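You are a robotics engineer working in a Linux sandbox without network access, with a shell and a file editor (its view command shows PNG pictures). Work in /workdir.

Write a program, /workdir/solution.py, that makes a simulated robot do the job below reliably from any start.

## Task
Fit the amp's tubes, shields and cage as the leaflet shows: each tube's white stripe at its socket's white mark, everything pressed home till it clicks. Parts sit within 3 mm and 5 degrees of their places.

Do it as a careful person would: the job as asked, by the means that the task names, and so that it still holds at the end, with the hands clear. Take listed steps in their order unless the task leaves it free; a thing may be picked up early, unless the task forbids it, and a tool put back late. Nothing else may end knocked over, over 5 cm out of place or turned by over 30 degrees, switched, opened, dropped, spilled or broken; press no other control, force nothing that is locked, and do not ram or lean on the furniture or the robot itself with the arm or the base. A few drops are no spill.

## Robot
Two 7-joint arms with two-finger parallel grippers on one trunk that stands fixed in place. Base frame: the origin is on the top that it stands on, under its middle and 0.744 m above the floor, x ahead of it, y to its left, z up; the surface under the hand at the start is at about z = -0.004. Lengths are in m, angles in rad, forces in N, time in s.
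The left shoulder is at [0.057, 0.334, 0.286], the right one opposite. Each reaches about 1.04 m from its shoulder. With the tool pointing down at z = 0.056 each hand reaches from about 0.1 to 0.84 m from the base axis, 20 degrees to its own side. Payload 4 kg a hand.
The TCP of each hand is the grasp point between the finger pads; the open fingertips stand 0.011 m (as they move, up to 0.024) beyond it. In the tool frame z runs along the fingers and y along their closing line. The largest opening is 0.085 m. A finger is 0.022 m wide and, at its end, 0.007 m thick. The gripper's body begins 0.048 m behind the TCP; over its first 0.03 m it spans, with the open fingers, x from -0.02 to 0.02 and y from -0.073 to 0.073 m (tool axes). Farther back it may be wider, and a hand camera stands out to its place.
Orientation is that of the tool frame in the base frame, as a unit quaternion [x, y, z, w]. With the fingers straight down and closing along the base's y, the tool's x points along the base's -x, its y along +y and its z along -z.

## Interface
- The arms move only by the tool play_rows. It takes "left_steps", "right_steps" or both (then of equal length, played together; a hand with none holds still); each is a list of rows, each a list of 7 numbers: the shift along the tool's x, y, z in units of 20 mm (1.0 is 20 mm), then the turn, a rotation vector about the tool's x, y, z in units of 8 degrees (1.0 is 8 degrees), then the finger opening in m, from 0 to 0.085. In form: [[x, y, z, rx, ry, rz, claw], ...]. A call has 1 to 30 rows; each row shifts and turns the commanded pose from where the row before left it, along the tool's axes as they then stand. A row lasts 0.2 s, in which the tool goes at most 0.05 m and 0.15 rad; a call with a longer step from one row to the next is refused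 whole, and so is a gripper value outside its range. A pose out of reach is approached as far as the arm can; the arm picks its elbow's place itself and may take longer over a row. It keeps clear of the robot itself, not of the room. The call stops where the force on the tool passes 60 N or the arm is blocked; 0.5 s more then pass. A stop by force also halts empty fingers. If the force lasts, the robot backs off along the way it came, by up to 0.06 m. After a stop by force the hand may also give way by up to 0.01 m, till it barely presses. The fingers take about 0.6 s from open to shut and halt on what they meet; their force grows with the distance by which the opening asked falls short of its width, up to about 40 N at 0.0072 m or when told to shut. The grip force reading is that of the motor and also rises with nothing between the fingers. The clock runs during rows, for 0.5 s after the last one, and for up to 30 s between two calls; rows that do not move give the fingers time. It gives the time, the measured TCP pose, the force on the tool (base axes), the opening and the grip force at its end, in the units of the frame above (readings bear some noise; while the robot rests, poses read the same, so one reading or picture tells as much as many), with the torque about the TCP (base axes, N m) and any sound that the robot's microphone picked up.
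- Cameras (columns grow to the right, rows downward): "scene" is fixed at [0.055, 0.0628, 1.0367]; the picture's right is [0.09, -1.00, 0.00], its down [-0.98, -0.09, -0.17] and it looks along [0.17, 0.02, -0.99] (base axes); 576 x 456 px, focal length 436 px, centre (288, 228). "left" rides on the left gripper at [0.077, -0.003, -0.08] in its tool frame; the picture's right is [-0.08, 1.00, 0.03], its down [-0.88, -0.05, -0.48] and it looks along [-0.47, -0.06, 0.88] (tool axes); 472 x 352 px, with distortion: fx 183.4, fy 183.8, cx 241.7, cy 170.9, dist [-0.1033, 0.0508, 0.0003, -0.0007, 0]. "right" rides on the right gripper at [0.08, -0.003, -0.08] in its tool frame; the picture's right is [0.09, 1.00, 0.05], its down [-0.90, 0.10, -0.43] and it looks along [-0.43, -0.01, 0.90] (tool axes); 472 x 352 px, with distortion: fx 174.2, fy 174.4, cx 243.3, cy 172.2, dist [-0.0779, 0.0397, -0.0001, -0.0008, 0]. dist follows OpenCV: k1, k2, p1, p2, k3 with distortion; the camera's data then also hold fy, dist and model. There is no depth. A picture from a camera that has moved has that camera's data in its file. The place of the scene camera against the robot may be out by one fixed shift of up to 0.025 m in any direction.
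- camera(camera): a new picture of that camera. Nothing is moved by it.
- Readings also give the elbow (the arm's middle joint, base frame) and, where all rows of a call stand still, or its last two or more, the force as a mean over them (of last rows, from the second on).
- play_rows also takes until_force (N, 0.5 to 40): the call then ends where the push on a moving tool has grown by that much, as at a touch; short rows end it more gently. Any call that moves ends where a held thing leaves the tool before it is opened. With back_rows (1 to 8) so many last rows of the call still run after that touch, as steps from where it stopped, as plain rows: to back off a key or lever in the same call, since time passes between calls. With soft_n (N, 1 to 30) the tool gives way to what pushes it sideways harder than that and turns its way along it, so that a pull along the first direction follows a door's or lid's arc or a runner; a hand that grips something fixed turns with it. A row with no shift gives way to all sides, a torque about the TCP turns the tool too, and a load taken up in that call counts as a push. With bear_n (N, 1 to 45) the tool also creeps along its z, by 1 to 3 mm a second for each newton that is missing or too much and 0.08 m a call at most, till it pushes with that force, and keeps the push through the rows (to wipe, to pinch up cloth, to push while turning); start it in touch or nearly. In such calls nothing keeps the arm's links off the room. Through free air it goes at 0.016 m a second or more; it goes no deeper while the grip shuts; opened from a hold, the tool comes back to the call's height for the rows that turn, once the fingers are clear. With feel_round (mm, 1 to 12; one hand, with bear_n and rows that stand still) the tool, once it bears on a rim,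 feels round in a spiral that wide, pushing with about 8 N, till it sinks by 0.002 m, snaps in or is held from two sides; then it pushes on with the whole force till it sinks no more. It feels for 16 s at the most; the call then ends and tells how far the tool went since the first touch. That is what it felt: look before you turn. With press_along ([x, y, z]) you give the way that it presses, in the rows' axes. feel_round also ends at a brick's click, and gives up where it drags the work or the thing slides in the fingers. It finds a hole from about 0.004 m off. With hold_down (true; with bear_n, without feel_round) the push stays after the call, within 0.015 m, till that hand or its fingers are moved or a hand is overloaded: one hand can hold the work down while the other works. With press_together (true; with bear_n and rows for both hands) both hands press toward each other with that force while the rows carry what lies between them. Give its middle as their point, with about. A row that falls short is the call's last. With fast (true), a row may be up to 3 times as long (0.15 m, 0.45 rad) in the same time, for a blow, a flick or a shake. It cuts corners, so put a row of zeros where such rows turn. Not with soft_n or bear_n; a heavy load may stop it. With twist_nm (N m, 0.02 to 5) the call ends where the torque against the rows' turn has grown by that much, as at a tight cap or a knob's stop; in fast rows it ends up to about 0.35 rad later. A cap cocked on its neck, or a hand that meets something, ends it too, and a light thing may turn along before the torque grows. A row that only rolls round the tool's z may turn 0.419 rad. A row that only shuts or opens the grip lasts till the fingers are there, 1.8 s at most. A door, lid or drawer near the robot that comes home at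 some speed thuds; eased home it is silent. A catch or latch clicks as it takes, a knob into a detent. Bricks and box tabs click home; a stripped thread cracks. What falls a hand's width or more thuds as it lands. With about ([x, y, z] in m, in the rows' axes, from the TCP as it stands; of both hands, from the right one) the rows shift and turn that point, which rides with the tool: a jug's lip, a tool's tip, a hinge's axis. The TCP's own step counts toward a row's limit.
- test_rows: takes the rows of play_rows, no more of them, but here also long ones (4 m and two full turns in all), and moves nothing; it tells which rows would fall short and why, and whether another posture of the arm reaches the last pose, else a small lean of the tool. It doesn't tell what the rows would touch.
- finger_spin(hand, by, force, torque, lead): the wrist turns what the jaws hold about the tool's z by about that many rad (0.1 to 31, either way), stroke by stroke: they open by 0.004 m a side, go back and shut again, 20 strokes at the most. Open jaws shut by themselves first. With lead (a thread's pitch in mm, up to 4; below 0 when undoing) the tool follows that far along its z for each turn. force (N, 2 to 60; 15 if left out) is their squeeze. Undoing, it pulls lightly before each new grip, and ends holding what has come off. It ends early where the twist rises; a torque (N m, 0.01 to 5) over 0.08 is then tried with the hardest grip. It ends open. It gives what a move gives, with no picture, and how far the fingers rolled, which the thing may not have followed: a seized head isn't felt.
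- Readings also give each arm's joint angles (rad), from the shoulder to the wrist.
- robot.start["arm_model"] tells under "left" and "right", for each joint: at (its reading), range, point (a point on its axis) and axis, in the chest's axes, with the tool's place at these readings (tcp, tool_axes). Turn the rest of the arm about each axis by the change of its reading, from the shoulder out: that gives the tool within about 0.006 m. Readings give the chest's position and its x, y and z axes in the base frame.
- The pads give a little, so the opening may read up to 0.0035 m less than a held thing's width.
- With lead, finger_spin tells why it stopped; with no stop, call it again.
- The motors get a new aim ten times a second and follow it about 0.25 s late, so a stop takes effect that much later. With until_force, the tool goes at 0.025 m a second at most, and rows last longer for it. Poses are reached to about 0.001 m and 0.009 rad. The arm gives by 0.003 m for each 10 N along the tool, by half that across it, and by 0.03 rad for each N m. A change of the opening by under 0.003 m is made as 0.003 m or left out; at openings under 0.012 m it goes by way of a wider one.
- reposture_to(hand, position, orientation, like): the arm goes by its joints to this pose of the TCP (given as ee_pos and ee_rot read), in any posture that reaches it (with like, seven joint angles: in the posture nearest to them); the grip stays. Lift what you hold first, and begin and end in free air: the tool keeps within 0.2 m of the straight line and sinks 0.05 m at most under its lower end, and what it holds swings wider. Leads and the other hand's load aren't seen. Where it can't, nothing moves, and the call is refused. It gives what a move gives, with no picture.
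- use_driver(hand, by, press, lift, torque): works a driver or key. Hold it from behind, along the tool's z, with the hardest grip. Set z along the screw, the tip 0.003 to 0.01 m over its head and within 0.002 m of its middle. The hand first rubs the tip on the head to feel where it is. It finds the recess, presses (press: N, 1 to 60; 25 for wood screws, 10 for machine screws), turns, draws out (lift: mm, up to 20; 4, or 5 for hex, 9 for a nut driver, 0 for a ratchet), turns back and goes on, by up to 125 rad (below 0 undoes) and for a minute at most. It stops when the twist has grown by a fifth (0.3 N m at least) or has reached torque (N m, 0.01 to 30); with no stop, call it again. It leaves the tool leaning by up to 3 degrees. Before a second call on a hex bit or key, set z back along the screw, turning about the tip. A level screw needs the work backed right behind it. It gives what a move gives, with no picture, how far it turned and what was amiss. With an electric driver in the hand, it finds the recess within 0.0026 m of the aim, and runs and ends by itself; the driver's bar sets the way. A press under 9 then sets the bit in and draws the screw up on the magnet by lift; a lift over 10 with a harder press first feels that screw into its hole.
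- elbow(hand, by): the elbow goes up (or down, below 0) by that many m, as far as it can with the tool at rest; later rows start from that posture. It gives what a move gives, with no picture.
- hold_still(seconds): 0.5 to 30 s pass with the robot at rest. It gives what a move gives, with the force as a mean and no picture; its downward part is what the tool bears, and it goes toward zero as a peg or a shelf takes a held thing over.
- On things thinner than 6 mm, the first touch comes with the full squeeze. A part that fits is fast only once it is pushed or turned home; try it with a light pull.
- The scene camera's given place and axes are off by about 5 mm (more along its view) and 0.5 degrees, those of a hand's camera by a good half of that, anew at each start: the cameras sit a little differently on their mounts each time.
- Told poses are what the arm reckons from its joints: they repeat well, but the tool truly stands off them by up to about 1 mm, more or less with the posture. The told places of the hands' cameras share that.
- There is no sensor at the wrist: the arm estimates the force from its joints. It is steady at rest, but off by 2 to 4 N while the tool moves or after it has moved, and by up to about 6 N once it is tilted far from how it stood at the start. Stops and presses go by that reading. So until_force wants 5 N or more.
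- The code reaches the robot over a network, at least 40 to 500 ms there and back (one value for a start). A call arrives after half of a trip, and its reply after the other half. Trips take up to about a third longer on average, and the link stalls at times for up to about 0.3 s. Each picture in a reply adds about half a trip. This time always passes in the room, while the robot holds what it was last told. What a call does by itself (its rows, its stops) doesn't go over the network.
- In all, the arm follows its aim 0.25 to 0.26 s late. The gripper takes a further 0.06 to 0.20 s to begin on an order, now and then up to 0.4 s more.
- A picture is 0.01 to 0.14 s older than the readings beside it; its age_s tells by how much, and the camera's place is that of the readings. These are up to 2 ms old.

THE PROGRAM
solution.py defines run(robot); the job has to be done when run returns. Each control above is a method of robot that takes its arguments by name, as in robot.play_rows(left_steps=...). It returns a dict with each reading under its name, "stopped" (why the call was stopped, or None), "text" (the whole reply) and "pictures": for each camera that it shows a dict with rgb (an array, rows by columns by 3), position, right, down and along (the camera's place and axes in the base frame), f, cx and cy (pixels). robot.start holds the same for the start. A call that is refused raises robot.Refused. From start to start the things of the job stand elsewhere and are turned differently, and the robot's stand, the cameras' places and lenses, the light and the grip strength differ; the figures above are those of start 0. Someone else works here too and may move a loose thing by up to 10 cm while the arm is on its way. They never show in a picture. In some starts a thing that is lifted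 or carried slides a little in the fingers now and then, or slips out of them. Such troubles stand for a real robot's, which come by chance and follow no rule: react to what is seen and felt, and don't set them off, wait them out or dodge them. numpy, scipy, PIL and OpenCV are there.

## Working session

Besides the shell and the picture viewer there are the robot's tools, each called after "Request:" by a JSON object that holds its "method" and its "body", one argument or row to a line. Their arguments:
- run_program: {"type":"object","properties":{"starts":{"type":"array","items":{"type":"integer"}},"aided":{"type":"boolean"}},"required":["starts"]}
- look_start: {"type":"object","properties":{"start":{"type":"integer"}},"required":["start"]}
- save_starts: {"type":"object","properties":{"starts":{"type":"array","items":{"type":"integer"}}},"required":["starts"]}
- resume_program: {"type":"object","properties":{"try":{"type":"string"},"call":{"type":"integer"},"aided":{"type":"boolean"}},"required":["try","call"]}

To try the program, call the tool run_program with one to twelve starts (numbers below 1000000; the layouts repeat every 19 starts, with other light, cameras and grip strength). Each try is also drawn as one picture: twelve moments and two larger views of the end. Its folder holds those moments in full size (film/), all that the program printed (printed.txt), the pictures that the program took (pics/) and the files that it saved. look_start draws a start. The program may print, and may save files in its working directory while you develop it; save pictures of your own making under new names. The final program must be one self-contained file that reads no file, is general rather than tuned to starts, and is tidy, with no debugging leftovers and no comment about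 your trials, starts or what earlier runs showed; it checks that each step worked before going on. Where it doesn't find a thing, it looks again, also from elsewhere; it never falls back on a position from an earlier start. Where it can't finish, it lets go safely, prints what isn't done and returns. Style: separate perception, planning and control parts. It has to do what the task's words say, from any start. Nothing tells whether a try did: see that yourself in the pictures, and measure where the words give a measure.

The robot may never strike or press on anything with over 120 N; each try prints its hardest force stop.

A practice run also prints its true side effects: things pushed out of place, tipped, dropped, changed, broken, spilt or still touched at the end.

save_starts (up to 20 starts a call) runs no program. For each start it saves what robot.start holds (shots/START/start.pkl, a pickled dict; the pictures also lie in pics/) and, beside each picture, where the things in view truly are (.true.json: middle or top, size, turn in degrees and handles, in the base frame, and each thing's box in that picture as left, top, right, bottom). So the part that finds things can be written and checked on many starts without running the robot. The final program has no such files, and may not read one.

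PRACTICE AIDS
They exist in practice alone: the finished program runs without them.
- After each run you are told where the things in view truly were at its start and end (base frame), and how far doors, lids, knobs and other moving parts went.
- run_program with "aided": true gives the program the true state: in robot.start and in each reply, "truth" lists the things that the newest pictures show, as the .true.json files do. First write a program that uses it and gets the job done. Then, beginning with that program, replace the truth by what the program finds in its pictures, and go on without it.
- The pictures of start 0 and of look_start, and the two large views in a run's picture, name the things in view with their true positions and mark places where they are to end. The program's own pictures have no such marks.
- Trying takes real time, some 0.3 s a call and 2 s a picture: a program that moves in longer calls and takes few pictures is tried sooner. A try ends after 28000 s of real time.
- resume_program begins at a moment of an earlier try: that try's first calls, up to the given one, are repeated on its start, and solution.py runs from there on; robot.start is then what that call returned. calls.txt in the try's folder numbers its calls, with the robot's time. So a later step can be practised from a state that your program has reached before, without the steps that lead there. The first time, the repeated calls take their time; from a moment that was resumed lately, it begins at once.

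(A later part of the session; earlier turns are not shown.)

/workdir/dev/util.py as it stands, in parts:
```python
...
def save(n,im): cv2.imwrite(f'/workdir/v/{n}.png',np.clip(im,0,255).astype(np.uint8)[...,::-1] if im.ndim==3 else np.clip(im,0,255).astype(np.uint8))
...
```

Request:
{"method": "run_program", "body": {
  "starts": [142,143,144,145,146,147,148,149,150,151,152,153]
}}

```text
start 142: the program ran to its end; ended at 2808 s after 1134 calls; force stops 0; side effects: none; picture: runs/053_start142/film.png
truly, at the start (base frame, m): preamp tube middle [0.245, 0.243, 0.012], turned -5.0 degrees; preamp tube middle [0.49, 0.263, 0.012], turned -128.0 degrees; power tube middle [0.386, 0.295, 0.013], turned 69.0 degrees; rectifier tube middle [0.311, 0.196, 0.014], turned 114.0 degrees; tube shield middle [0.16, -0.181, 0.017], turned -105.0 degrees; tube shield middle [0.275, -0.209, 0.017], turned 98.0 degrees; tube cage middle [0.407, -0.286, 0.024], turned 164.0 degrees; amp chassis middle [0.37, 0.003, 0.062], turned -96.0 degrees; tube holder middle [0.383, 0.241, 0.009], turned -103.0 degrees; leaflet middle [0.617, -0.014, 0.126], turned -96.0 degrees; black tone knob middle [0.493, 0.322, 0.005], turned -117.0 degrees; gold volume knob middle [0.413, 0.368, 0.005], turned -105.0 degrees; black tone knob middle [0.349, 0.398, 0.005], turned -106.0 degrees; soapbar pickup middle [0.509, 0.445, 0.012], turned -4.0 degrees; soapbar pickup middle [0.41, 0.466, 0.012], turned 2.0 degrees
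truly, at the end (base frame, m): power tube middle [0.336, -0.029, 0.106], turned -96.0 degrees; rectifier tube middle [0.329, -0.088, 0.11], turned -97.0 degrees; tube shield middle [0.346, 0.051, 0.1], turned -163.0 degrees; tube shield middle [0.353, 0.113, 0.1], turned -24.0 degrees; tube cage middle [0.333, -0.058, 0.114], turned 83.0 degrees; black tone knob middle [0.349, 0.398, 0.005], turned -106.0 degrees; soapbar pickup middle [0.41, 0.466, 0.012], turned 2.0 degrees; gold volume knob middle [0.413, 0.368, 0.005], turned -105.0 degrees; soapbar pickup middle [0.324, 0.482, 0.012], turned -2.0 degrees; soapbar pickup middle [0.509, 0.445, 0.012], turned -4.0 degrees; black tone knob middle [0.493, 0.322, 0.005], turned -117.0 degrees; tube holder middle [0.383, 0.241, 0.009], turned -103.0 degrees; gold volume knob middle [0.222, 0.432, 0.005], turned -74.0 degrees
Setback: the shield has slid in the fingers.
Setback: the left arm was stopped: stopped (left hand): the held thing left the tool; the commanded pose is now the measured one.
The shield has slipped out of the left hand.
Setback: the shield has slid in the fingers.
Setback: the left hand did not get its grip.
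All parts have clicked home.

start 143: the program ran to its end; ended at 2336 s after 1109 calls; force stops 0; side effects: none; picture: runs/053_start143/film.png
truly, at the start (base frame, m): preamp tube middle [0.104, 0.191, 0.009], turned 84.0 degrees; preamp tube middle [0.366, 0.169, 0.009], turned -117.0 degrees; power tube middle [0.269, 0.292, 0.01], turned 85.0 degrees; rectifier tube middle [0.185, 0.259, 0.01], turned 107.0 degrees; tube shield middle [0.185, -0.2, 0.013], turned -115.0 degrees; tube shield middle [0.205, -0.339, 0.013], turned -7.0 degrees; tube cage middle [0.344, -0.279, 0.02], turned 166.0 degrees; leaflet middle [0.534, -0.057, 0.127], turned -85.0 degrees; amp chassis middle [0.312, -0.006, 0.058], turned -88.0 degrees; tube holder middle [0.241, 0.221, 0.005], turned -73.0 degrees; black tone knob middle [0.384, 0.374, 0.002], turned -99.0 degrees; gold volume knob middle [0.291, 0.338, 0.002], turned -126.0 degrees; black tone knob middle [0.243, 0.363, 0.002], turned -65.0 degrees
truly, at the end (base frame, m): power tube middle [0.286, -0.041, 0.102], turned -88.0 degrees; rectifier tube middle [0.288, -0.101, 0.105], turned -88.0 degrees; tube shield middle [0.281, 0.101, 0.095], turned -165.0 degrees; tube shield middle [0.283, 0.038, 0.095], turned 152.0 degrees; tube cage middle [0.287, -0.071, 0.109], turned 92.0 degrees; soapbar pickup middle [0.396, 0.467, 0.007], turned -37.0 degrees; soapbar pickup middle [0.27, 0.456, 0.007], turned 13.0 degrees; gold volume knob middle [0.174, 0.382, 0.002], turned -101.0 degrees; tube holder middle [0.26, 0.219, 0.005], turned -64.0 degrees; soapbar pickup middle [0.172, 0.491, 0.007], turned -1.0 degrees
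Setback: the preamp tube is not where it was expected.
Setback: the right hand did not get its grip.
All parts have clicked home.

start 144: the program ran to its end; ended at 2264 s after 884 calls; force stops 0; side effects: none; picture: runs/053_start144/film.png
truly, at the start (base frame, m): preamp tube middle [0.276, 0.302, 0.009], turned 53.0 degrees; preamp tube middle [0.484, 0.274, 0.009], turned 162.0 degrees; power tube middle [0.378, 0.325, 0.01], turned -129.0 degrees; rectifier tube middle [0.311, 0.189, 0.011], turned -95.0 degrees; tube shield middle [0.216, -0.136, 0.034], turned -70.0 degrees; tube shield middle [0.214, -0.263, 0.014], turned -4.0 degrees; tube cage middle [0.443, -0.293, 0.022], turned 79.0 degrees; amp chassis middle [0.363, 0.005, 0.061], turned -88.0 degrees; leaflet middle [0.614, 0.014, 0.132], turned -88.0 degrees; tube holder middle [0.342, 0.24, 0.006], turned -88.0 degrees; black tone knob middle [0.3, 0.348, 0.002], turned -128.0 degrees; black tone knob middle [0.403, 0.387, 0.002], turned -88.0 degrees; gold volume knob middle [0.341, 0.385, 0.002], turned -88.0 degrees; soapbar pickup middle [0.402, 0.465, 0.008], turned 48.0 degrees; soapbar pickup middle [0.308, 0.459, 0.008], turned 32.0 degrees; gold volume knob middle [0.174, 0.345, 0.002], turned -90.0 degrees
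truly, at the end (base frame, m): preamp tube middle [0.33, 0.117, 0.098], turned -88.0 degrees; preamp tube middle [0.333, 0.051, 0.098], turned -88.0 degrees; power tube middle [0.336, -0.032, 0.107], turned -88.0 degrees; rectifier tube middle [0.338, -0.095, 0.111], turned -88.0 degrees; tube shield middle [0.33, 0.117, 0.1], turned 134.0 degrees; tube shield middle [0.333, 0.051, 0.1], turned 160.0 degrees; tube cage middle [0.337, -0.064, 0.115], turned 92.0 degrees; soapbar pickup middle [0.402, 0.465, 0.008], turned 48.0 degrees; black tone knob middle [0.403, 0.387, 0.002], turned -88.0 degrees; gold volume knob middle [0.341, 0.385, 0.002], turned -88.0 degrees; soapbar pickup middle [0.308, 0.459, 0.008], turned 32.0 degrees; black tone knob middle [0.3, 0.348, 0.002], turned -128.0 degrees; tube holder middle [0.334, 0.255, 0.006], turned -108.0 degrees; soapbar pickup middle [0.207, 0.467, 0.008], turned -13.0 degrees; gold volume knob middle [0.174, 0.345, 0.002], turned -90.0 degrees
All parts have clicked home.

start 145: the program ran to its end; ended at 1942 s after 875 calls; force stops 0; side effects: none; picture: runs/053_start145/film.png
truly, at the start (base frame, m): preamp tube middle [0.164, 0.246, 0.008], turned -139.0 degrees; preamp tube middle [0.39, 0.31, 0.008], turned -108.0 degrees; power tube middle [0.328, 0.274, 0.048], turned -8.0 degrees; rectifier tube middle [0.274, 0.354, 0.01], turned -53.0 degrees; tube shield middle [0.094, -0.102, 0.012], turned 132.0 degrees; tube shield middle [0.185, -0.181, 0.012], turned -143.0 degrees; tube cage middle [0.379, -0.181, 0.02], turned 1.0 degrees; amp chassis middle [0.342, 0.047, 0.057], turned -85.0 degrees; leaflet middle [0.579, -0.015, 0.128], turned -88.0 degrees; gold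 volume knob middle [0.348, 0.397, 0.002], turned -56.0 degrees; tube holder middle [0.299, 0.277, 0.004], turned -98.0 degrees; black tone knob middle [0.376, 0.454, 0.002], turned -75.0 degrees; black tone knob middle [0.23, 0.412, 0.002], turned -78.0 degrees; soapbar pickup middle [0.34, 0.538, 0.007], turned 23.0 degrees; soapbar pickup middle [0.261, 0.51, 0.007], turned -6.0 degrees
truly, at the end (base frame, m): preamp tube middle [0.312, 0.088, 0.091], turned -85.0 degrees; power tube middle [0.318, 0.01, 0.1], turned -85.0 degrees; rectifier tube middle [0.323, -0.048, 0.103], turned -86.0 degrees; tube shield middle [0.312, 0.088, 0.093], turned 155.0 degrees; tube shield middle [0.307, 0.149, 0.093], turned -25.0 degrees; tube cage middle [0.321, -0.019, 0.107], turned -85.0 degrees; gold volume knob middle [0.348, 0.397, 0.002], turned -56.0 degrees; black tone knob middle [0.376, 0.454, 0.002], turned -75.0 degrees; soapbar pickup middle [0.34, 0.538, 0.007], turned 23.0 degrees; soapbar pickup middle [0.261, 0.51, 0.007], turned -6.0 degrees; black tone knob middle [0.23, 0.412, 0.002], turned -78.0 degrees; tube holder middle [0.282, 0.272, 0.004], turned -107.0 degrees; soapbar pickup middle [0.179, 0.542, 0.007], turned 7.0 degrees; gold volume knob middle [0.134, 0.457, 0.002], turned -93.0 degrees
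All parts have clicked home.

start 146: the program ran to its end; ended at 2091 s after 859 calls; force stops 0; side effects: none; picture: runs/053_start146/film.png
truly, at the start (base frame, m): preamp tube middle [0.136, 0.208, 0.008], turned -59.0 degrees; preamp tube middle [0.272, 0.404, 0.008], turned -123.0 degrees; power tube middle [0.218, 0.322, 0.05], turned -46.0 degrees; rectifier tube middle [0.28, 0.325, 0.054], turned -3.0 degrees; tube shield middle [0.149, -0.026, 0.012], turned -42.0 degrees; tube shield middle [0.095, -0.165, 0.012], turned 96.0 degrees; tube cage middle [0.584, -0.117, 0.02], turned 80.0 degrees; leaflet middle [0.548, 0.245, 0.119], turned -87.0 degrees; amp chassis middle [0.336, 0.096, 0.06], turned -85.0 degrees; black tone knob middle [0.369, 0.414, 0.0], turned -99.0 degrees; tube holder middle [0.249, 0.324, 0.004], turned -88.0 degrees; gold volume knob middle [0.307, 0.463, 0.0], turned -110.0 degrees; soapbar pickup middle [0.37, 0.522, 0.005], turned 13.0 degrees; black tone knob middle [0.223, 0.453, 0.0], turned -102.0 degrees; soapbar pickup middle [0.253, 0.543, 0.005], turned 65.0 degrees; gold volume knob middle [0.177, 0.429, 0.0], turned -128.0 degrees
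truly, at the end (base frame, m): preamp tube middle [0.297, 0.207, 0.097], turned -85.0 degrees; preamp tube middle [0.303, 0.142, 0.097], turned -85.0 degrees; power tube middle [0.31, 0.058, 0.106], turned -86.0 degrees; rectifier tube middle [0.315, -0.004, 0.11], turned -84.0 degrees; tube shield middle [0.297, 0.207, 0.099], turned -22.0 degrees; tube shield middle [0.303, 0.142, 0.099], turned 152.0 degrees; tube cage middle [0.313, 0.027, 0.114], turned -85.0 degrees; black tone knob middle [0.369, 0.414, 0.0], turned -99.0 degrees; leaflet middle [0.548, 0.245, 0.119], turned -87.0 degrees; gold volume knob middle [0.307, 0.463, 0.0], turned -110.0 degrees; soapbar pickup middle [0.37, 0.522, 0.005], turned 13.0 degrees; tube holder middle [0.249, 0.324, 0.004], turned -88.0 degrees; black tone knob middle [0.223, 0.453, 0.0], turned -102.0 degrees; soapbar pickup middle [0.253, 0.543, 0.005], turned 65.0 degrees; gold volume knob middle [0.177, 0.429, 0.0], turned -128.0 degrees; patch plug middle [0.197, -0.555, -0.001], turned -85.0 degrees
Setback: the preamp tube has slid in the fingers.
All parts have clicked home.

start 147: the program ran to its end; ended at 2116 s after 1031 calls; force stops 0; side effects: none; picture: runs/053_start147/film.png
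truly, at the start (base frame, m): preamp tube middle [0.129, 0.154, 0.012], turned -59.0 degrees; preamp tube middle [0.454, 0.248, 0.011], turned -99.0 degrees; power tube middle [0.29, 0.185, 0.051], turned 60.0 degrees; rectifier tube middle [0.23, 0.236, 0.013], turned 48.0 degrees; tube shield middle [0.158, -0.162, 0.015], turned 68.0 degrees; tube shield middle [0.226, -0.339, 0.015], turned -150.0 degrees; tube cage middle [0.463, -0.326, 0.023], turned 93.0 degrees; amp chassis middle [0.369, -0.048, 0.059], turned -86.0 degrees; tube holder middle [0.267, 0.167, 0.008], turned -53.0 degrees; leaflet middle [0.594, 0.025, 0.121], turned -88.0 degrees; black tone knob middle [0.39, 0.305, 0.006], turned -47.0 degrees; gold volume knob middle [0.339, 0.349, 0.006], turned -103.0 degrees; black tone knob middle [0.276, 0.342, 0.006], turned -97.0 degrees
truly, at the end (base frame, m): preamp tube middle [0.339, -0.007, 0.093], turned -85.0 degrees; preamp tube middle [0.335, 0.053, 0.093], turned -86.0 degrees; power tube middle [0.345, -0.084, 0.102], turned -86.0 degrees; rectifier tube middle [0.349, -0.141, 0.105], turned -86.0 degrees; tube shield middle [0.335, 0.053, 0.095], turned -26.0 degrees; tube shield middle [0.339, -0.007, 0.095], turned -25.0 degrees; tube cage middle [0.347, -0.112, 0.109], turned 94.0 degrees; soapbar pickup middle [0.398, 0.427, 0.011], turned 26.0 degrees; soapbar pickup middle [0.309, 0.436, 0.011], turned 3.0 degrees; gold volume knob middle [0.339, 0.349, 0.006], turned -103.0 degrees; black tone knob middle [0.39, 0.305, 0.006], turned -47.0 degrees; black tone knob middle [0.276, 0.342, 0.006], turned -97.0 degrees; soapbar pickup middle [0.185, 0.433, 0.011], turned -22.0 degrees; gold volume knob middle [0.164, 0.337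, 0.006], turned -64.0 degrees; tube holder middle [0.267, 0.167, 0.008], turned -53.0 degrees
Setback: the power tube does not go onto its seat.
Setback: the cage has slid in the fingers.
All parts have clicked home.

start 148: the program ran to its end; ended at 2333 s after 906 calls; force stops 0; side effects: none; picture: runs/053_start148/film.png
truly, at the start (base frame, m): preamp tube middle [0.184, 0.223, 0.01], turned -106.0 degrees; preamp tube middle [0.456, 0.215, 0.01], turned 165.0 degrees; power tube middle [0.321, 0.271, 0.011], turned -92.0 degrees; rectifier tube middle [0.233, 0.303, 0.052], turned 61.0 degrees; tube shield middle [0.315, -0.197, 0.014], turned -19.0 degrees; tube shield middle [0.189, -0.223, 0.014], turned 108.0 degrees; tube cage middle [0.456, -0.269, 0.021], turned 16.0 degrees; amp chassis middle [0.344, 0.036, 0.058], turned -86.0 degrees; leaflet middle [0.595, 0.054, 0.137], turned -86.0 degrees; tube holder middle [0.261, 0.309, 0.007], turned -79.0 degrees; black tone knob middle [0.401, 0.392, 0.004], turned -85.0 degrees; gold volume knob middle [0.322, 0.416, 0.004], turned -113.0 degrees; black tone knob middle [0.239, 0.39, 0.004], turned -39.0 degrees; soapbar pickup middle [0.371, 0.485, 0.01], turned -12.0 degrees; gold volume knob middle [0.138, 0.365, 0.004], turned -105.0 degrees; soapbar pickup middle [0.28, 0.517, 0.01], turned -17.0 degrees
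truly, at the end (base frame, m): preamp tube middle [0.311, 0.137, 0.091], turned -86.0 degrees; preamp tube middle [0.315, 0.077, 0.091], turned -88.0 degrees; power tube middle [0.32, 0.001, 0.099], turned -86.0 degrees; rectifier tube middle [0.324, -0.056, 0.103], turned -86.0 degrees; tube shield middle [0.311, 0.137, 0.093], turned -146.0 degrees; tube shield middle [0.315, 0.077, 0.093], turned 154.0 degrees; tube cage middle [0.322, -0.027, 0.107], turned -86.0 degrees; black tone knob middle [0.401, 0.392, 0.004], turned -85.0 degrees; soapbar pickup middle [0.371, 0.485, 0.01], turned -12.0 degrees; gold volume knob middle [0.322, 0.416, 0.004], turned -113.0 degrees; soapbar pickup middle [0.28, 0.517, 0.01], turned -17.0 degrees; black tone knob middle [0.239, 0.39, 0.004], turned -39.0 degrees; tube holder middle [0.261, 0.309, 0.007], turned -69.0 degrees; soapbar pickup middle [0.179, 0.488, 0.01], turned -37.0 degrees; gold volume knob middle [0.138, 0.365, 0.004], turned -105.0 degrees
All parts have clicked home.

start 149: the program ran to its end; ended at 2207 s after 996 calls; force stops 0; side effects: none; picture: runs/053_start149/film.png
truly, at the start (base frame, m): preamp tube middle [0.296, 0.407, 0.006], turned 17.0 degrees; preamp tube middle [0.519, 0.414, 0.006], turned 119.0 degrees; power tube middle [0.366, 0.408, 0.007], turned -123.0 degrees; rectifier tube middle [0.341, 0.325, 0.047], turned 144.0 degrees; tube shield middle [0.108, 0.038, 0.01], turned -157.0 degrees; tube shield middle [0.134, -0.155, 0.01], turned 29.0 degrees; tube cage middle [0.37, -0.133, 0.017], turned -28.0 degrees; amp chassis middle [0.369, 0.098, 0.053], turned -90.0 degrees; leaflet middle [0.58, 0.051, 0.125], turned -91.0 degrees; black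 tone knob middle [0.448, 0.424, 0.0], turned -70.0 degrees; gold volume knob middle [0.379, 0.488, 0.0], turned -66.0 degrees; soapbar pickup middle [0.453, 0.587, 0.006], turned 4.0 degrees; soapbar pickup middle [0.364, 0.601, 0.006], turned 22.0 degrees; tube holder middle [0.369, 0.326, 0.003], turned -88.0 degrees; black tone knob middle [0.283, 0.518, 0.0], turned -123.0 degrees; soapbar pickup middle [0.263, 0.601, 0.006], turned 21.0 degrees
truly, at the end (base frame, m): preamp tube middle [0.343, 0.14, 0.086], turned -90.0 degrees; preamp tube middle [0.344, 0.199, 0.086], turned -90.0 degrees; power tube middle [0.343, 0.064, 0.094], turned -91.0 degrees; rectifier tube middle [0.343, 0.008, 0.097], turned -91.0 degrees; tube shield middle [0.343, 0.14, 0.088], turned 121.0 degrees; tube shield middle [0.344, 0.199, 0.088], turned 168.0 degrees; tube cage middle [0.343, 0.036, 0.101], turned 89.0 degrees; tube holder middle [0.369, 0.326, 0.003], turned -88.0 degrees; black tone knob middle [0.448, 0.424, 0.0], turned -70.0 degrees; gold volume knob middle [0.379, 0.488, 0.0], turned -66.0 degrees; black tone knob middle [0.283, 0.518, 0.0], turned -123.0 degrees; soapbar pickup middle [0.453, 0.587, 0.006], turned 4.0 degrees; soapbar pickup middle [0.364, 0.601, 0.006], turned 22.0 degrees; gold volume knob middle [0.197, 0.488, 0.0], turned -137.0 degrees; soapbar pickup middle [0.263, 0.601, 0.006], turned 21.0 degrees; patch plug middle [0.175, -0.539, -0.001], turned -90.0 degrees
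Setback: the preamp tube is not seen on its seat.
Setback: the shield is not where it was expected.
All parts have clicked home.

start 150: the program ran to its end; ended at 2353 s after 970 calls; force stops 0; side effects: none; picture: runs/053_start150/film.png
truly, at the start (base frame, m): preamp tube middle [0.154, 0.16, 0.008], turned 135.0 degrees; preamp tube middle [0.455, 0.189, 0.008], turned -22.0 degrees; power tube middle [0.309, 0.275, 0.009], turned -102.0 degrees; rectifier tube middle [0.247, 0.163, 0.009], turned -95.0 degrees; tube shield middle [0.177, -0.12, 0.012], turned 67.0 degrees; tube shield middle [0.051, -0.204, 0.012], turned 68.0 degrees; tube cage middle [0.3, -0.335, 0.019], turned 148.0 degrees; amp chassis middle [0.344, -0.023, 0.056], turned -95.0 degrees; leaflet middle [0.577, -0.008, 0.129], turned -88.0 degrees; black tone knob middle [0.361, 0.35, 0.002], turned -82.0 degrees; tube holder middle [0.306, 0.218, 0.004], turned -88.0 degrees; soapbar pickup middle [0.399, 0.448, 0.008], turned 17.0 degrees; gold volume knob middle [0.314, 0.389, 0.002], turned -132.0 degrees; black tone knob middle [0.262, 0.329, 0.002], turned -113.0 degrees; gold volume knob middle [0.196, 0.34, 0.002], turned -73.0 degrees; soapbar pickup middle [0.275, 0.472, 0.008], turned 3.0 degrees
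truly, at the end (base frame, m): preamp tube middle [0.325, 0.084, 0.09], turned -95.0 degrees; preamp tube middle [0.32, 0.023, 0.09], turned -95.0 degrees; power tube middle [0.314, -0.054, 0.099], turned -94.0 degrees; rectifier tube middle [0.309, -0.112, 0.102], turned -94.0 degrees; tube shield middle [0.325, 0.084, 0.092], turned -34.0 degrees; tube shield middle [0.32, 0.023, 0.092], turned 175.0 degrees; tube cage middle [0.311, -0.083, 0.107], turned -94.0 degrees; soapbar pickup middle [0.275, 0.472, 0.008], turned 3.0 degrees; tube holder middle [0.296, 0.222, 0.004], turned -107.0 degrees; soapbar pickup middle [0.185, 0.475, 0.008], turned -42.0 degrees
Setback: the right hand can't get at the shield.
Setback: the hands find no place to meet.
All parts have clicked home.

start 151: the program ran to its end; ended at 2336 s after 913 calls; force stops 0; side effects: none; picture: runs/053_start151/film.png
truly, at the start (base frame, m): preamp tube middle [0.231, 0.201, 0.008], turned 85.0 degrees; preamp tube middle [0.467, 0.192, 0.008], turned -92.0 degrees; power tube middle [0.381, 0.253, 0.052], turned 55.0 degrees; rectifier tube middle [0.246, 0.135, 0.01], turned -16.0 degrees; tube shield middle [0.217, -0.161, 0.012], turned -89.0 degrees; tube shield middle [0.189, -0.325, 0.012], turned -10.0 degrees; tube cage middle [0.425, -0.34, 0.021], turned 83.0 degrees; amp chassis middle [0.364, 0.012, 0.062], turned -88.0 degrees; leaflet middle [0.624, 0.028, 0.115], turned -89.0 degrees; tube holder middle [0.349, 0.256, 0.004], turned -94.0 degrees; black tone knob middle [0.287, 0.351, 0.0], turned -66.0 degrees; black tone knob middle [0.398, 0.373, 0.0], turned -77.0 degrees
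truly, at the end (base frame, m): preamp tube middle [0.331, 0.127, 0.099], turned -88.0 degrees; preamp tube middle [0.333, 0.06, 0.099], turned -88.0 degrees; power tube middle [0.336, -0.026, 0.109], turned -89.0 degrees; rectifier tube middle [0.338, -0.091, 0.113], turned -88.0 degrees; tube shield middle [0.331, 0.127, 0.102], turned 22.0 degrees; tube shield middle [0.333, 0.06, 0.102], turned 50.0 degrees; tube cage middle [0.337, -0.058, 0.117], turned 92.0 degrees; soapbar pickup middle [0.282, 0.484, 0.006], turned -10.0 degrees; tube holder middle [0.336, 0.267, 0.004], turned -85.0 degrees; soapbar pickup middle [0.202, 0.484, 0.006], turned -14.0 degrees
All parts have clicked home.

start 152: the program ran to its end; ended at 3287 s after 1389 calls; force stops 0; side effects: none; picture: runs/053_start152/film.png
truly, at the start (base frame, m): preamp tube middle [0.182, 0.216, 0.01], turned -36.0 degrees; preamp tube middle [0.475, 0.303, 0.01], turned 171.0 degrees; power tube middle [0.38, 0.224, 0.011], turned 170.0 degrees; rectifier tube middle [0.305, 0.272, 0.052], turned 63.0 degrees; tube shield middle [0.223, -0.033, 0.014], turned 39.0 degrees; tube shield middle [0.167, -0.234, 0.014], turned -9.0 degrees; tube cage middle [0.417, -0.272, 0.021], turned 111.0 degrees; amp chassis middle [0.394, 0.014, 0.057], turned -90.0 degrees; tube holder middle [0.332, 0.278, 0.007], turned -78.0 degrees; leaflet middle [0.619, 0.025, 0.126], turned -90.0 degrees; black tone knob middle [0.437, 0.385, 0.004], turned -61.0 degrees; gold volume knob middle [0.343, 0.424, 0.004], turned -95.0 degrees; black tone knob middle [0.288, 0.412, 0.004], turned -110.0 degrees; gold volume knob middle [0.194, 0.417, 0.004], turned -122.0 degrees; soapbar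 pickup middle [0.307, 0.501, 0.011], turned 13.0 degrees
truly, at the end (base frame, m): preamp tube middle [0.368, 0.116, 0.09], turned -90.0 degrees; preamp tube middle [0.368, 0.056, 0.09], turned -90.0 degrees; power tube middle [0.368, -0.019, 0.099], turned -88.0 degrees; rectifier tube middle [0.368, -0.076, 0.102], turned -91.0 degrees; tube shield middle [0.368, 0.116, 0.092], turned 31.0 degrees; tube shield middle [0.368, 0.056, 0.092], turned -14.0 degrees; tube cage middle [0.368, -0.048, 0.106], turned -90.0 degrees; gold volume knob middle [0.343, 0.424, 0.004], turned -95.0 degrees; black tone knob middle [0.437, 0.385, 0.004], turned -61.0 degrees; black tone knob middle [0.288, 0.412, 0.004], turned -110.0 degrees; soapbar pickup middle [0.307, 0.501, 0.011], turned 13.0 degrees; soapbar pickup middle [0.376, 0.541, 0.011], turned 41.0 degrees; tube holder middle [0.332, 0.278, 0.007], turned -78.0 degrees; gold volume knob middle [0.194, 0.417, 0.004], turned -122.0 degrees; soapbar pickup middle [0.176, 0.515, 0.011], turned -21.0 degrees; patch plug middle [0.254, -0.617, 0.003], turned -84.0 degrees
Setback: the right arm was stopped: stopped (right hand): the held thing left the tool; the commanded pose is now the measured one.
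The shield has slipped out of the right hand.
Setback: the left arm was stopped: stopped (left hand): the held thing left the tool; the commanded pose is now the measured one.
The shield has slipped out of the left hand.
Setback: the left arm refused a move: it found no way there; nothing moved.
Setback: the left arm refused a move: it found no way there; nothing moved.
Setback: the left arm refused a move: it found no way there; nothing moved.
Setback: the cage has slid in the fingers.
All parts have clicked home.

start 153: the program ran to its end; ended at 2379 s after 1072 calls; force stops 0; side effects: none; picture: runs/053_start153/film.png
truly, at the start (base frame, m): preamp tube middle [0.232, 0.233, 0.011], turned -82.0 degrees; preamp tube middle [0.537, 0.17, 0.011], turned -17.0 degrees; power tube middle [0.449, 0.204, 0.012], turned 43.0 degrees; rectifier tube middle [0.368, 0.194, 0.013], turned 87.0 degrees; tube shield middle [0.168, -0.172, 0.015], turned -83.0 degrees; tube shield middle [0.191, -0.298, 0.015], turned 30.0 degrees; tube cage middle [0.337, -0.325, 0.024], turned 167.0 degrees; tube holder middle [0.398, 0.124, 0.008], turned -87.0 degrees; black tone knob middle [0.495, 0.239, 0.004], turned -52.0 degrees; gold volume knob middle [0.364, 0.25, 0.004], turned -125.0 degrees; leaflet middle [0.569, -0.163, 0.119], turned -97.0 degrees; amp chassis middle [0.362, -0.094, 0.063], turned -96.0 degrees; black tone knob middle [0.34, 0.293, 0.004], turned -105.0 degrees; soapbar pickup middle [0.491, 0.354, 0.01], turned -50.0 degrees; soapbar pickup middle [0.407, 0.394, 0.01], turned -2.0 degrees; gold volume knob middle [0.231, 0.316, 0.004], turned -74.0 degrees
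truly, at the end (base frame, m): preamp tube middle [0.339, -0.045, 0.099], turned -96.0 degrees; preamp tube middle [0.345, 0.02, 0.099], turned -96.0 degrees; power tube middle [0.331, -0.127, 0.108], turned -96.0 degrees; rectifier tube middle [0.324, -0.188, 0.111], turned -96.0 degrees; tube shield middle [0.345, 0.02, 0.101], turned -6.0 degrees; tube shield middle [0.339, -0.045, 0.101], turned -156.0 degrees; tube cage middle [0.327, -0.157, 0.116], turned -96.0 degrees; soapbar pickup middle [0.407, 0.394, 0.01], turned -2.0 degrees; soapbar pickup middle [0.295, 0.411, 0.01], turned -26.0 degrees; soapbar pickup middle [0.491, 0.354, 0.01], turned -50.0 degrees; black tone knob middle [0.34, 0.293, 0.004], turned -105.0 degrees; gold volume knob middle [0.364, 0.25, 0.004], turned -125.0 degrees; gold volume knob middle [0.231, 0.316, 0.004], turned -74.0 degrees; black tone knob middle [0.495, 0.239, 0.004], turned -52.0 degrees; leaflet middle [0.569, -0.163, 0.119], turned -97.0 degrees; amp chassis middle [0.362, -0.094, 0.063], turned -96.0 degrees
Setback: the left hand can't get at the cage.
Setback: the left arm was stopped: stopped (left hand): the held thing left the tool; the commanded pose is now the measured one.
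The cage has slipped out of the left hand.
Setback: the right hand did not get its grip.
All parts have clicked home.
```

```bash
cd /workdir && cp -r src dev/src_052 && ls runs/053_start142 runs/053_start142/film && grep -il "preamp" runs/053_start142/* 2>/dev/null
```

```text
runs/053_start142:
calls.txt
film
film.png
pics
printed.txt
solution.py

runs/053_start142/film:
00_0s.png
01_59s.png
02_154s.png
03_227s.png
04_395s.png
05_632s.png
06_971s.png
07_1277s.png
08_1589s.png
09_1859s.png
10_2292s.png
11_2808s.png
runs/053_start142/solution.py
```

View /workdir/runs/053_start142/film.png

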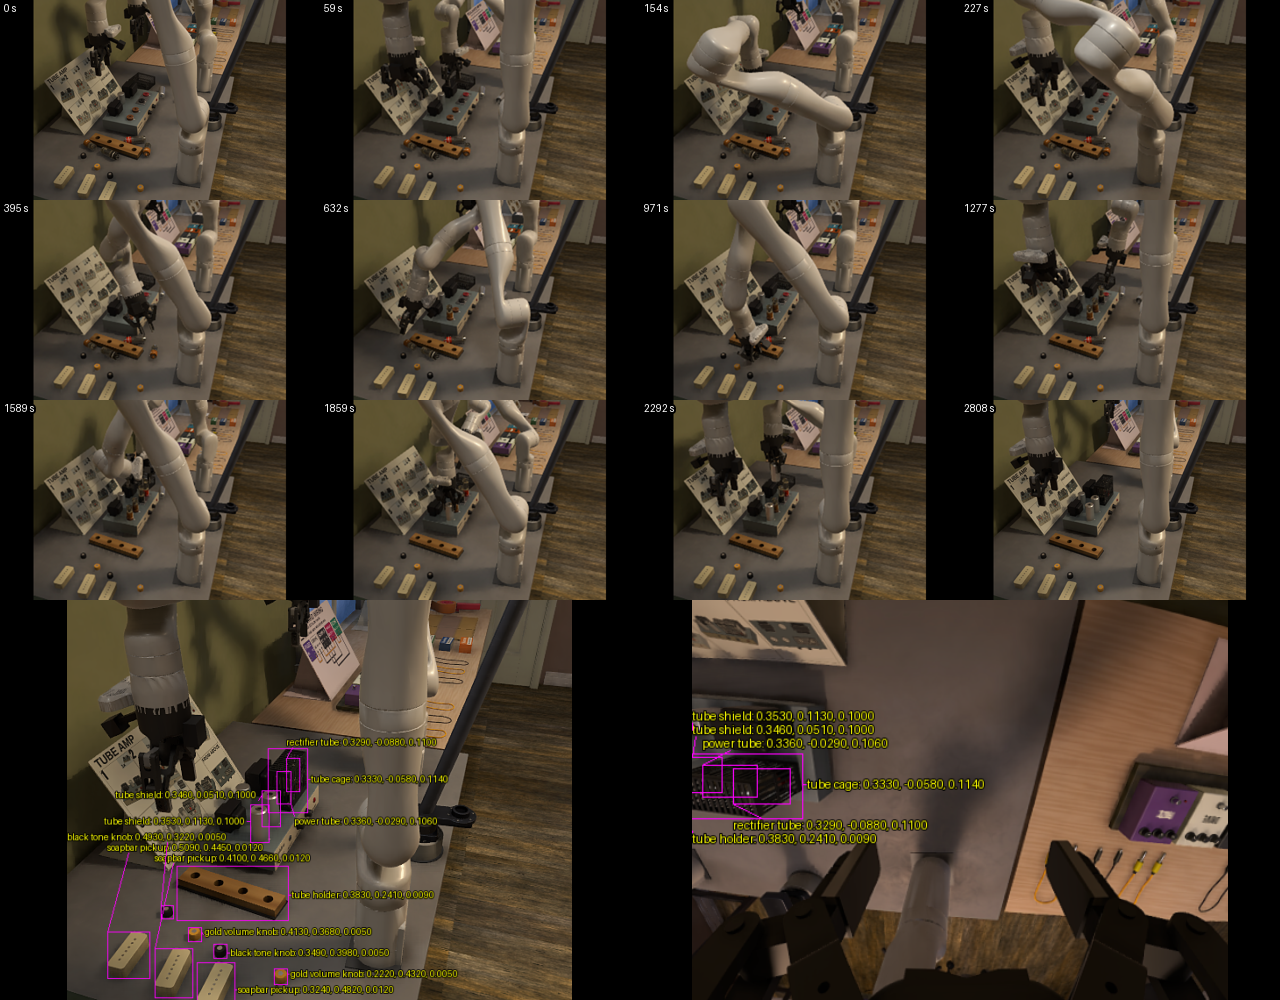

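```bash
cd /workdir && head -5 runs/053_start142/calls.txt | cut -c1-200; for s in 142 143 145; do echo == $s; grep -n -i "snap\|click" runs/053_start$s/calls.txt | cut -c1-160 | head -10; grep -n "bear_n" runs/053_start$s/calls.txt | cut -c1-110 | head -14; done
```

```text
1 3.3 s reposture_to
2 6.1 s reposture_to
3 9.4 s reposture_to
4 9.7 s camera
5 12.0 s reposture_to
== 142
== 143
== 145
```

```bash
cd /workdir && cat dev/seq.py | head -40; sed -n 1,60p dev/t_re.py; ls runs/053_start143/film runs/053_start145/film
```

```text
import sys,itertools
L=[l.split() for l in open(f'/workdir/runs/{sys.argv[1]}/calls.txt')]
a,b=(int(sys.argv[2]),int(sys.argv[3])) if len(sys.argv)>2 else (0,10**9)
L=[l for l in L if a<=int(l[0])<=b]
s=''
for l in L:
    if int(l[0])%20==0: s+=f' [{l[0]}:{float(l[1]):.0f}]'
    s+={'reposture_to':'r','camera':'C','play_rows':'p'}[l[3]]
print(s)
exec(open('/workdir/dev/util.py').read())
def rebuild(run):
    n=num(run+'/'); body=Body(_R(n)); P=pic_of(run)
    def view(c):
        v=load(P[c]); v.mount=body.mounts[v.camera]; tool=v.told@inverse(body.cameras[v.camera]); v.tools={v.camera:tool}
        v.blockers=place_balls(tool,hand_balls(OPEN,body.cameras[v.camera][:3,3]))[0]; return v
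    cs=sorted(P); V=[view(c) for c in cs[:17]]
    amp=spot_amp(V[0]); amp=calibrate(V[5:17],amp,body.mounts)
    return Bench(amp,find_leaflet(V[:5],amp)),lambda a,b:[view(c) for c in cs if a<=c<b]
def seat(B,k):
    while len(B.seated)<k: B.seated.append(B.next_seat())
runs/053_start143/film:
00_0s.png
01_54s.png
02_106s.png
03_181s.png
04_356s.png
05_559s.png
06_784s.png
07_1026s.png
08_1275s.png
09_1579s.png
10_1944s.png
11_2336s.png

runs/053_start145/film:
00_0s.png
01_49s.png
02_105s.png
03_170s.png
04_278s.png
05_456s.png
06_646s.png
07_1000s.png
08_1172s.png
09_1375s.png
10_1704s.png
11_1942s.png
```

```bash
cd /workdir && python3 - <<'E'
from PIL import Image
ims=[Image.open(f'runs/053_start{s}/film.png').crop((0,0,1280,600)) for s in (143,145)]
o=Image.new('RGB',(1280,1200))
for i,m in enumerate(ims): o.paste(m,(0,600*i))
o.save('v/f143_145.png')
E
```

```text
(no output)
```

View /workdir/v/f143_145.png

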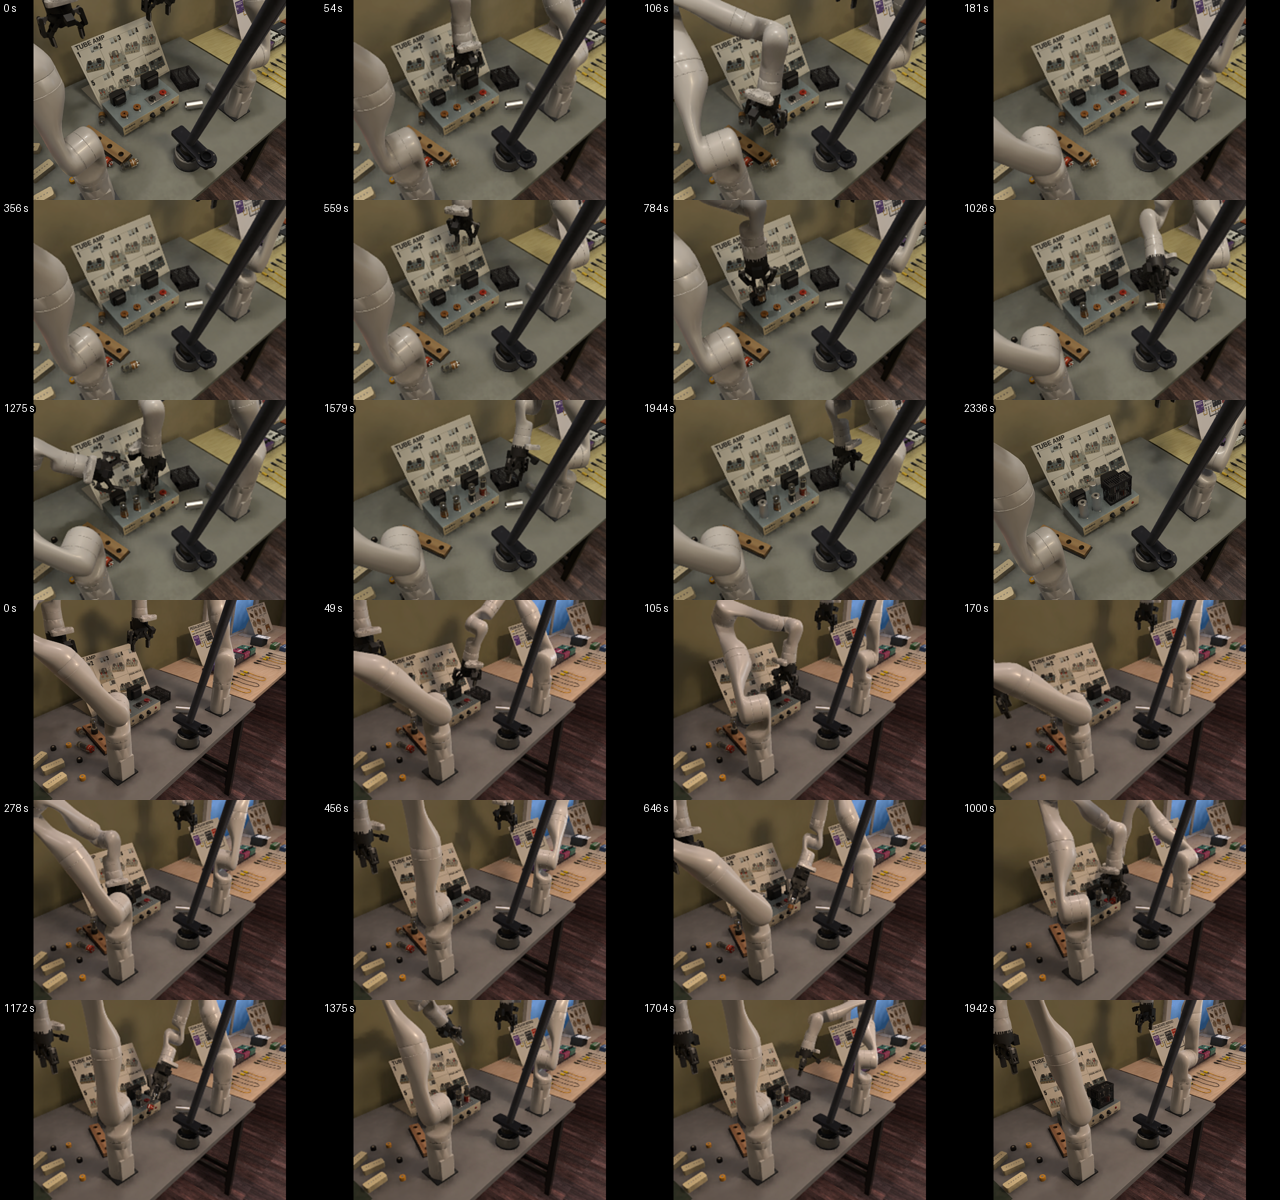

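```bash
cd /workdir && cmp solution.py dev/final_052.py && cmp solution.py runs/053_start142/solution.py && echo same
printf 'def run(robot):\n    for thing in robot.start.get("truth", []):\n        if "preamp" in str(thing) or "chassis" in str(thing):\n            print(str(thing)[:200])\n' > solution.py
awk '$2>=971{print;exit}' runs/053_start142/calls.txt; awk '$2>=1275{print;exit}' runs/053_start143/calls.txt; awk '$2>=1000{print;exit}' runs/053_start145/calls.txt
```

```text
same
368 971.0 s play_rows
561 1275.5 s play_rows
427 1000.4 s reposture_to
```

Request:
{"method": "resume_program", "body": {
  "try": "053_start145",
  "call": 427,
  "aided": true
}}

```text
start 145: the program ran to its end; ended at 1000 s after 0 calls; force stops 0; side effects: amp rectifier is still touched; picture: runs/054_start145/film.png
truly, at the start (base frame, m): preamp tube middle [0.164, 0.246, 0.008], turned -139.0 degrees; preamp tube middle [0.39, 0.31, 0.008], turned -108.0 degrees; power tube middle [0.328, 0.274, 0.048], turned -8.0 degrees; rectifier tube middle [0.274, 0.354, 0.01], turned -53.0 degrees; tube shield middle [0.094, -0.102, 0.012], turned 132.0 degrees; tube shield middle [0.185, -0.181, 0.012], turned -143.0 degrees; tube cage middle [0.379, -0.181, 0.02], turned 1.0 degrees; amp chassis middle [0.342, 0.047, 0.057], turned -85.0 degrees; leaflet middle [0.579, -0.015, 0.128], turned -88.0 degrees; gold volume knob middle [0.348, 0.397, 0.002], turned -56.0 degrees; tube holder middle [0.299, 0.277, 0.004], turned -98.0 degrees; black tone knob middle [0.376, 0.454, 0.002], turned -75.0 degrees; black tone knob middle [0.23, 0.412, 0.002], turned -78.0 degrees; soapbar pickup middle [0.34, 0.538, 0.007], turned 23.0 degrees; soapbar pickup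 middle [0.261, 0.51, 0.007], turned -6.0 degrees
truly, at the end (base frame, m): preamp tube middle [0.307, 0.149, 0.091], turned -85.0 degrees; preamp tube middle [0.312, 0.088, 0.091], turned -85.0 degrees; power tube middle [0.318, 0.01, 0.1], turned -85.0 degrees; rectifier tube middle [0.21, 0.0, 0.143], turned 136.0 degrees; tube shield middle [0.094, -0.102, 0.012], turned 132.0 degrees; tube shield middle [0.185, -0.181, 0.012], turned -143.0 degrees; tube cage middle [0.379, -0.181, 0.02], turned 1.0 degrees; amp chassis middle [0.342, 0.047, 0.057], turned -85.0 degrees; tube holder middle [0.282, 0.272, 0.004], turned -107.0 degrees; leaflet middle [0.579, -0.015, 0.128], turned -88.0 degrees; black tone knob middle [0.23, 0.412, 0.002], turned -78.0 degrees; gold volume knob middle [0.348, 0.397, 0.002], turned -56.0 degrees
{'name': 'preamp tube', 'centre': [0.307, 0.149, 0.091], 'size': [0.029, 0.029, 0.07], 'yaw': -85.0, 'tilt': 0, 'foot_top_z': [0.056, 0.126]}
{'name': 'preamp tube', 'centre': [0.312, 0.088, 0.091], 'size': [0.029, 0.029, 0.07], 'yaw': -85.0, 'tilt': 0, 'foot_top_z': [0.056, 0.126]}
{'name': 'amp chassis', 'centre': [0.342, 0.047, 0.057], 'size': [0.293, 0.18, 0.126], 'yaw': -85.0, 'tilt': 0, 'foot_top_z': [-0.006, 0.12]}
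```

Request:
{"method": "resume_program", "body": {
  "try": "053_start142",
  "call": 368,
  "aided": true
}}

```text
start 142: the program ran to its end; ended at 971 s after 0 calls; force stops 0; side effects: the hand isn't clear of amp power; picture: runs/055_start142/film.png
truly, at the start (base frame, m): preamp tube middle [0.245, 0.243, 0.012], turned -5.0 degrees; preamp tube middle [0.49, 0.263, 0.012], turned -128.0 degrees; power tube middle [0.386, 0.295, 0.013], turned 69.0 degrees; rectifier tube middle [0.311, 0.196, 0.014], turned 114.0 degrees; tube shield middle [0.16, -0.181, 0.017], turned -105.0 degrees; tube shield middle [0.275, -0.209, 0.017], turned 98.0 degrees; tube cage middle [0.407, -0.286, 0.024], turned 164.0 degrees; amp chassis middle [0.37, 0.003, 0.062], turned -96.0 degrees; tube holder middle [0.383, 0.241, 0.009], turned -103.0 degrees; leaflet middle [0.617, -0.014, 0.126], turned -96.0 degrees; black tone knob middle [0.493, 0.322, 0.005], turned -117.0 degrees; gold volume knob middle [0.413, 0.368, 0.005], turned -105.0 degrees; black tone knob middle [0.349, 0.398, 0.005], turned -106.0 degrees; soapbar pickup middle [0.509, 0.445, 0.012], turned -4.0 degrees; soapbar pickup middle [0.41, 0.466, 0.012], turned 2.0 degrees
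truly, at the end (base frame, m): preamp tube middle [0.354, 0.113, 0.097], turned -97.0 degrees; preamp tube middle [0.347, 0.051, 0.097], turned -96.0 degrees; power tube middle [0.386, 0.295, 0.013], turned 69.0 degrees; rectifier tube middle [0.311, 0.196, 0.014], turned 114.0 degrees; tube shield middle [0.16, -0.181, 0.017], turned -105.0 degrees; tube shield middle [0.275, -0.209, 0.017], turned 98.0 degrees; tube cage middle [0.407, -0.286, 0.024], turned 164.0 degrees; tube holder middle [0.383, 0.241, 0.009], turned -103.0 degrees; gold volume knob middle [0.413, 0.368, 0.005], turned -105.0 degrees; black tone knob middle [0.349, 0.398, 0.005], turned -106.0 degrees; black tone knob middle [0.493, 0.322, 0.005], turned -117.0 degrees; soapbar pickup middle [0.41, 0.466, 0.012], turned 2.0 degrees; soapbar pickup middle [0.324, 0.482, 0.012], turned -2.0 degrees; gold volume knob middle [0.222, 0.432, 0.005], turned -74.0 degrees; soapbar pickup middle [0.509, 0.445, 0.012], turned -4.0 degrees; amp chassis middle [0.37, 0.003, 0.062], turned -96.0 degrees
{'name': 'preamp tube', 'centre': [0.354, 0.113, 0.097], 'size': [0.03, 0.03, 0.071], 'yaw': -97.0, 'tilt': 0, 'foot_top_z': [0.062, 0.133]}
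{'name': 'preamp tube', 'centre': [0.347, 0.051, 0.097], 'size': [0.03, 0.03, 0.071], 'yaw': -96.0, 'tilt': 0, 'foot_top_z': [0.062, 0.133]}
{'name': 'amp chassis', 'centre': [0.37, 0.003, 0.062], 'size': [0.3, 0.185, 0.129], 'yaw': -96.0, 'tilt': 0, 'foot_top_z': [-0.002, 0.127]}
```

Request:
{"method": "resume_program", "body": {
  "try": "053_start143",
  "call": 561,
  "aided": true
}}

```text
start 143: the program ran to its end; ended at 1275 s after 0 calls; force stops 0; side effects: amp power is still touched; picture: runs/056_start143/film.png
truly, at the start (base frame, m): preamp tube middle [0.104, 0.191, 0.009], turned 84.0 degrees; preamp tube middle [0.366, 0.169, 0.009], turned -117.0 degrees; power tube middle [0.269, 0.292, 0.01], turned 85.0 degrees; rectifier tube middle [0.185, 0.259, 0.01], turned 107.0 degrees; tube shield middle [0.185, -0.2, 0.013], turned -115.0 degrees; tube shield middle [0.205, -0.339, 0.013], turned -7.0 degrees; tube cage middle [0.344, -0.279, 0.02], turned 166.0 degrees; leaflet middle [0.534, -0.057, 0.127], turned -85.0 degrees; amp chassis middle [0.312, -0.006, 0.058], turned -88.0 degrees; tube holder middle [0.241, 0.221, 0.005], turned -73.0 degrees; black tone knob middle [0.384, 0.374, 0.002], turned -99.0 degrees; gold volume knob middle [0.291, 0.338, 0.002], turned -126.0 degrees; black tone knob middle [0.243, 0.363, 0.002], turned -65.0 degrees
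truly, at the end (base frame, m): preamp tube middle [0.281, 0.101, 0.093], turned -88.0 degrees; preamp tube middle [0.283, 0.038, 0.093], turned -88.0 degrees; power tube middle [0.285, -0.04, 0.12], turned -88.0 degrees; rectifier tube middle [0.185, 0.259, 0.01], turned 107.0 degrees; tube shield middle [0.185, -0.2, 0.013], turned -115.0 degrees; tube shield middle [0.205, -0.339, 0.013], turned -7.0 degrees; tube cage middle [0.344, -0.279, 0.02], turned 166.0 degrees; amp chassis middle [0.312, -0.006, 0.058], turned -88.0 degrees; leaflet middle [0.534, -0.057, 0.127], turned -85.0 degrees; tube holder middle [0.259, 0.22, 0.005], turned -73.0 degrees; gold volume knob middle [0.291, 0.338, 0.002], turned -126.0 degrees; black tone knob middle [0.243, 0.363, 0.002], turned -65.0 degrees; black tone knob middle [0.384, 0.374, 0.002], turned -99.0 degrees; gold volume knob middle [0.174, 0.382, 0.002], turned -101.0 degrees; soapbar pickup middle [0.27, 0.456, 0.007], turned 13.0 degrees
{'name': 'preamp tube', 'centre': [0.281, 0.101, 0.093], 'size': [0.029, 0.029, 0.071], 'yaw': -88.0, 'tilt': 0, 'foot_top_z': [0.057, 0.128]}
{'name': 'preamp tube', 'centre': [0.283, 0.038, 0.093], 'size': [0.029, 0.029, 0.071], 'yaw': -88.0, 'tilt': 0, 'foot_top_z': [0.057, 0.128]}
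{'name': 'amp chassis', 'centre': [0.312, -0.006, 0.058], 'size': [0.297, 0.183, 0.128], 'yaw': -88.0, 'tilt': 0, 'foot_top_z': [-0.006, 0.122]}
```

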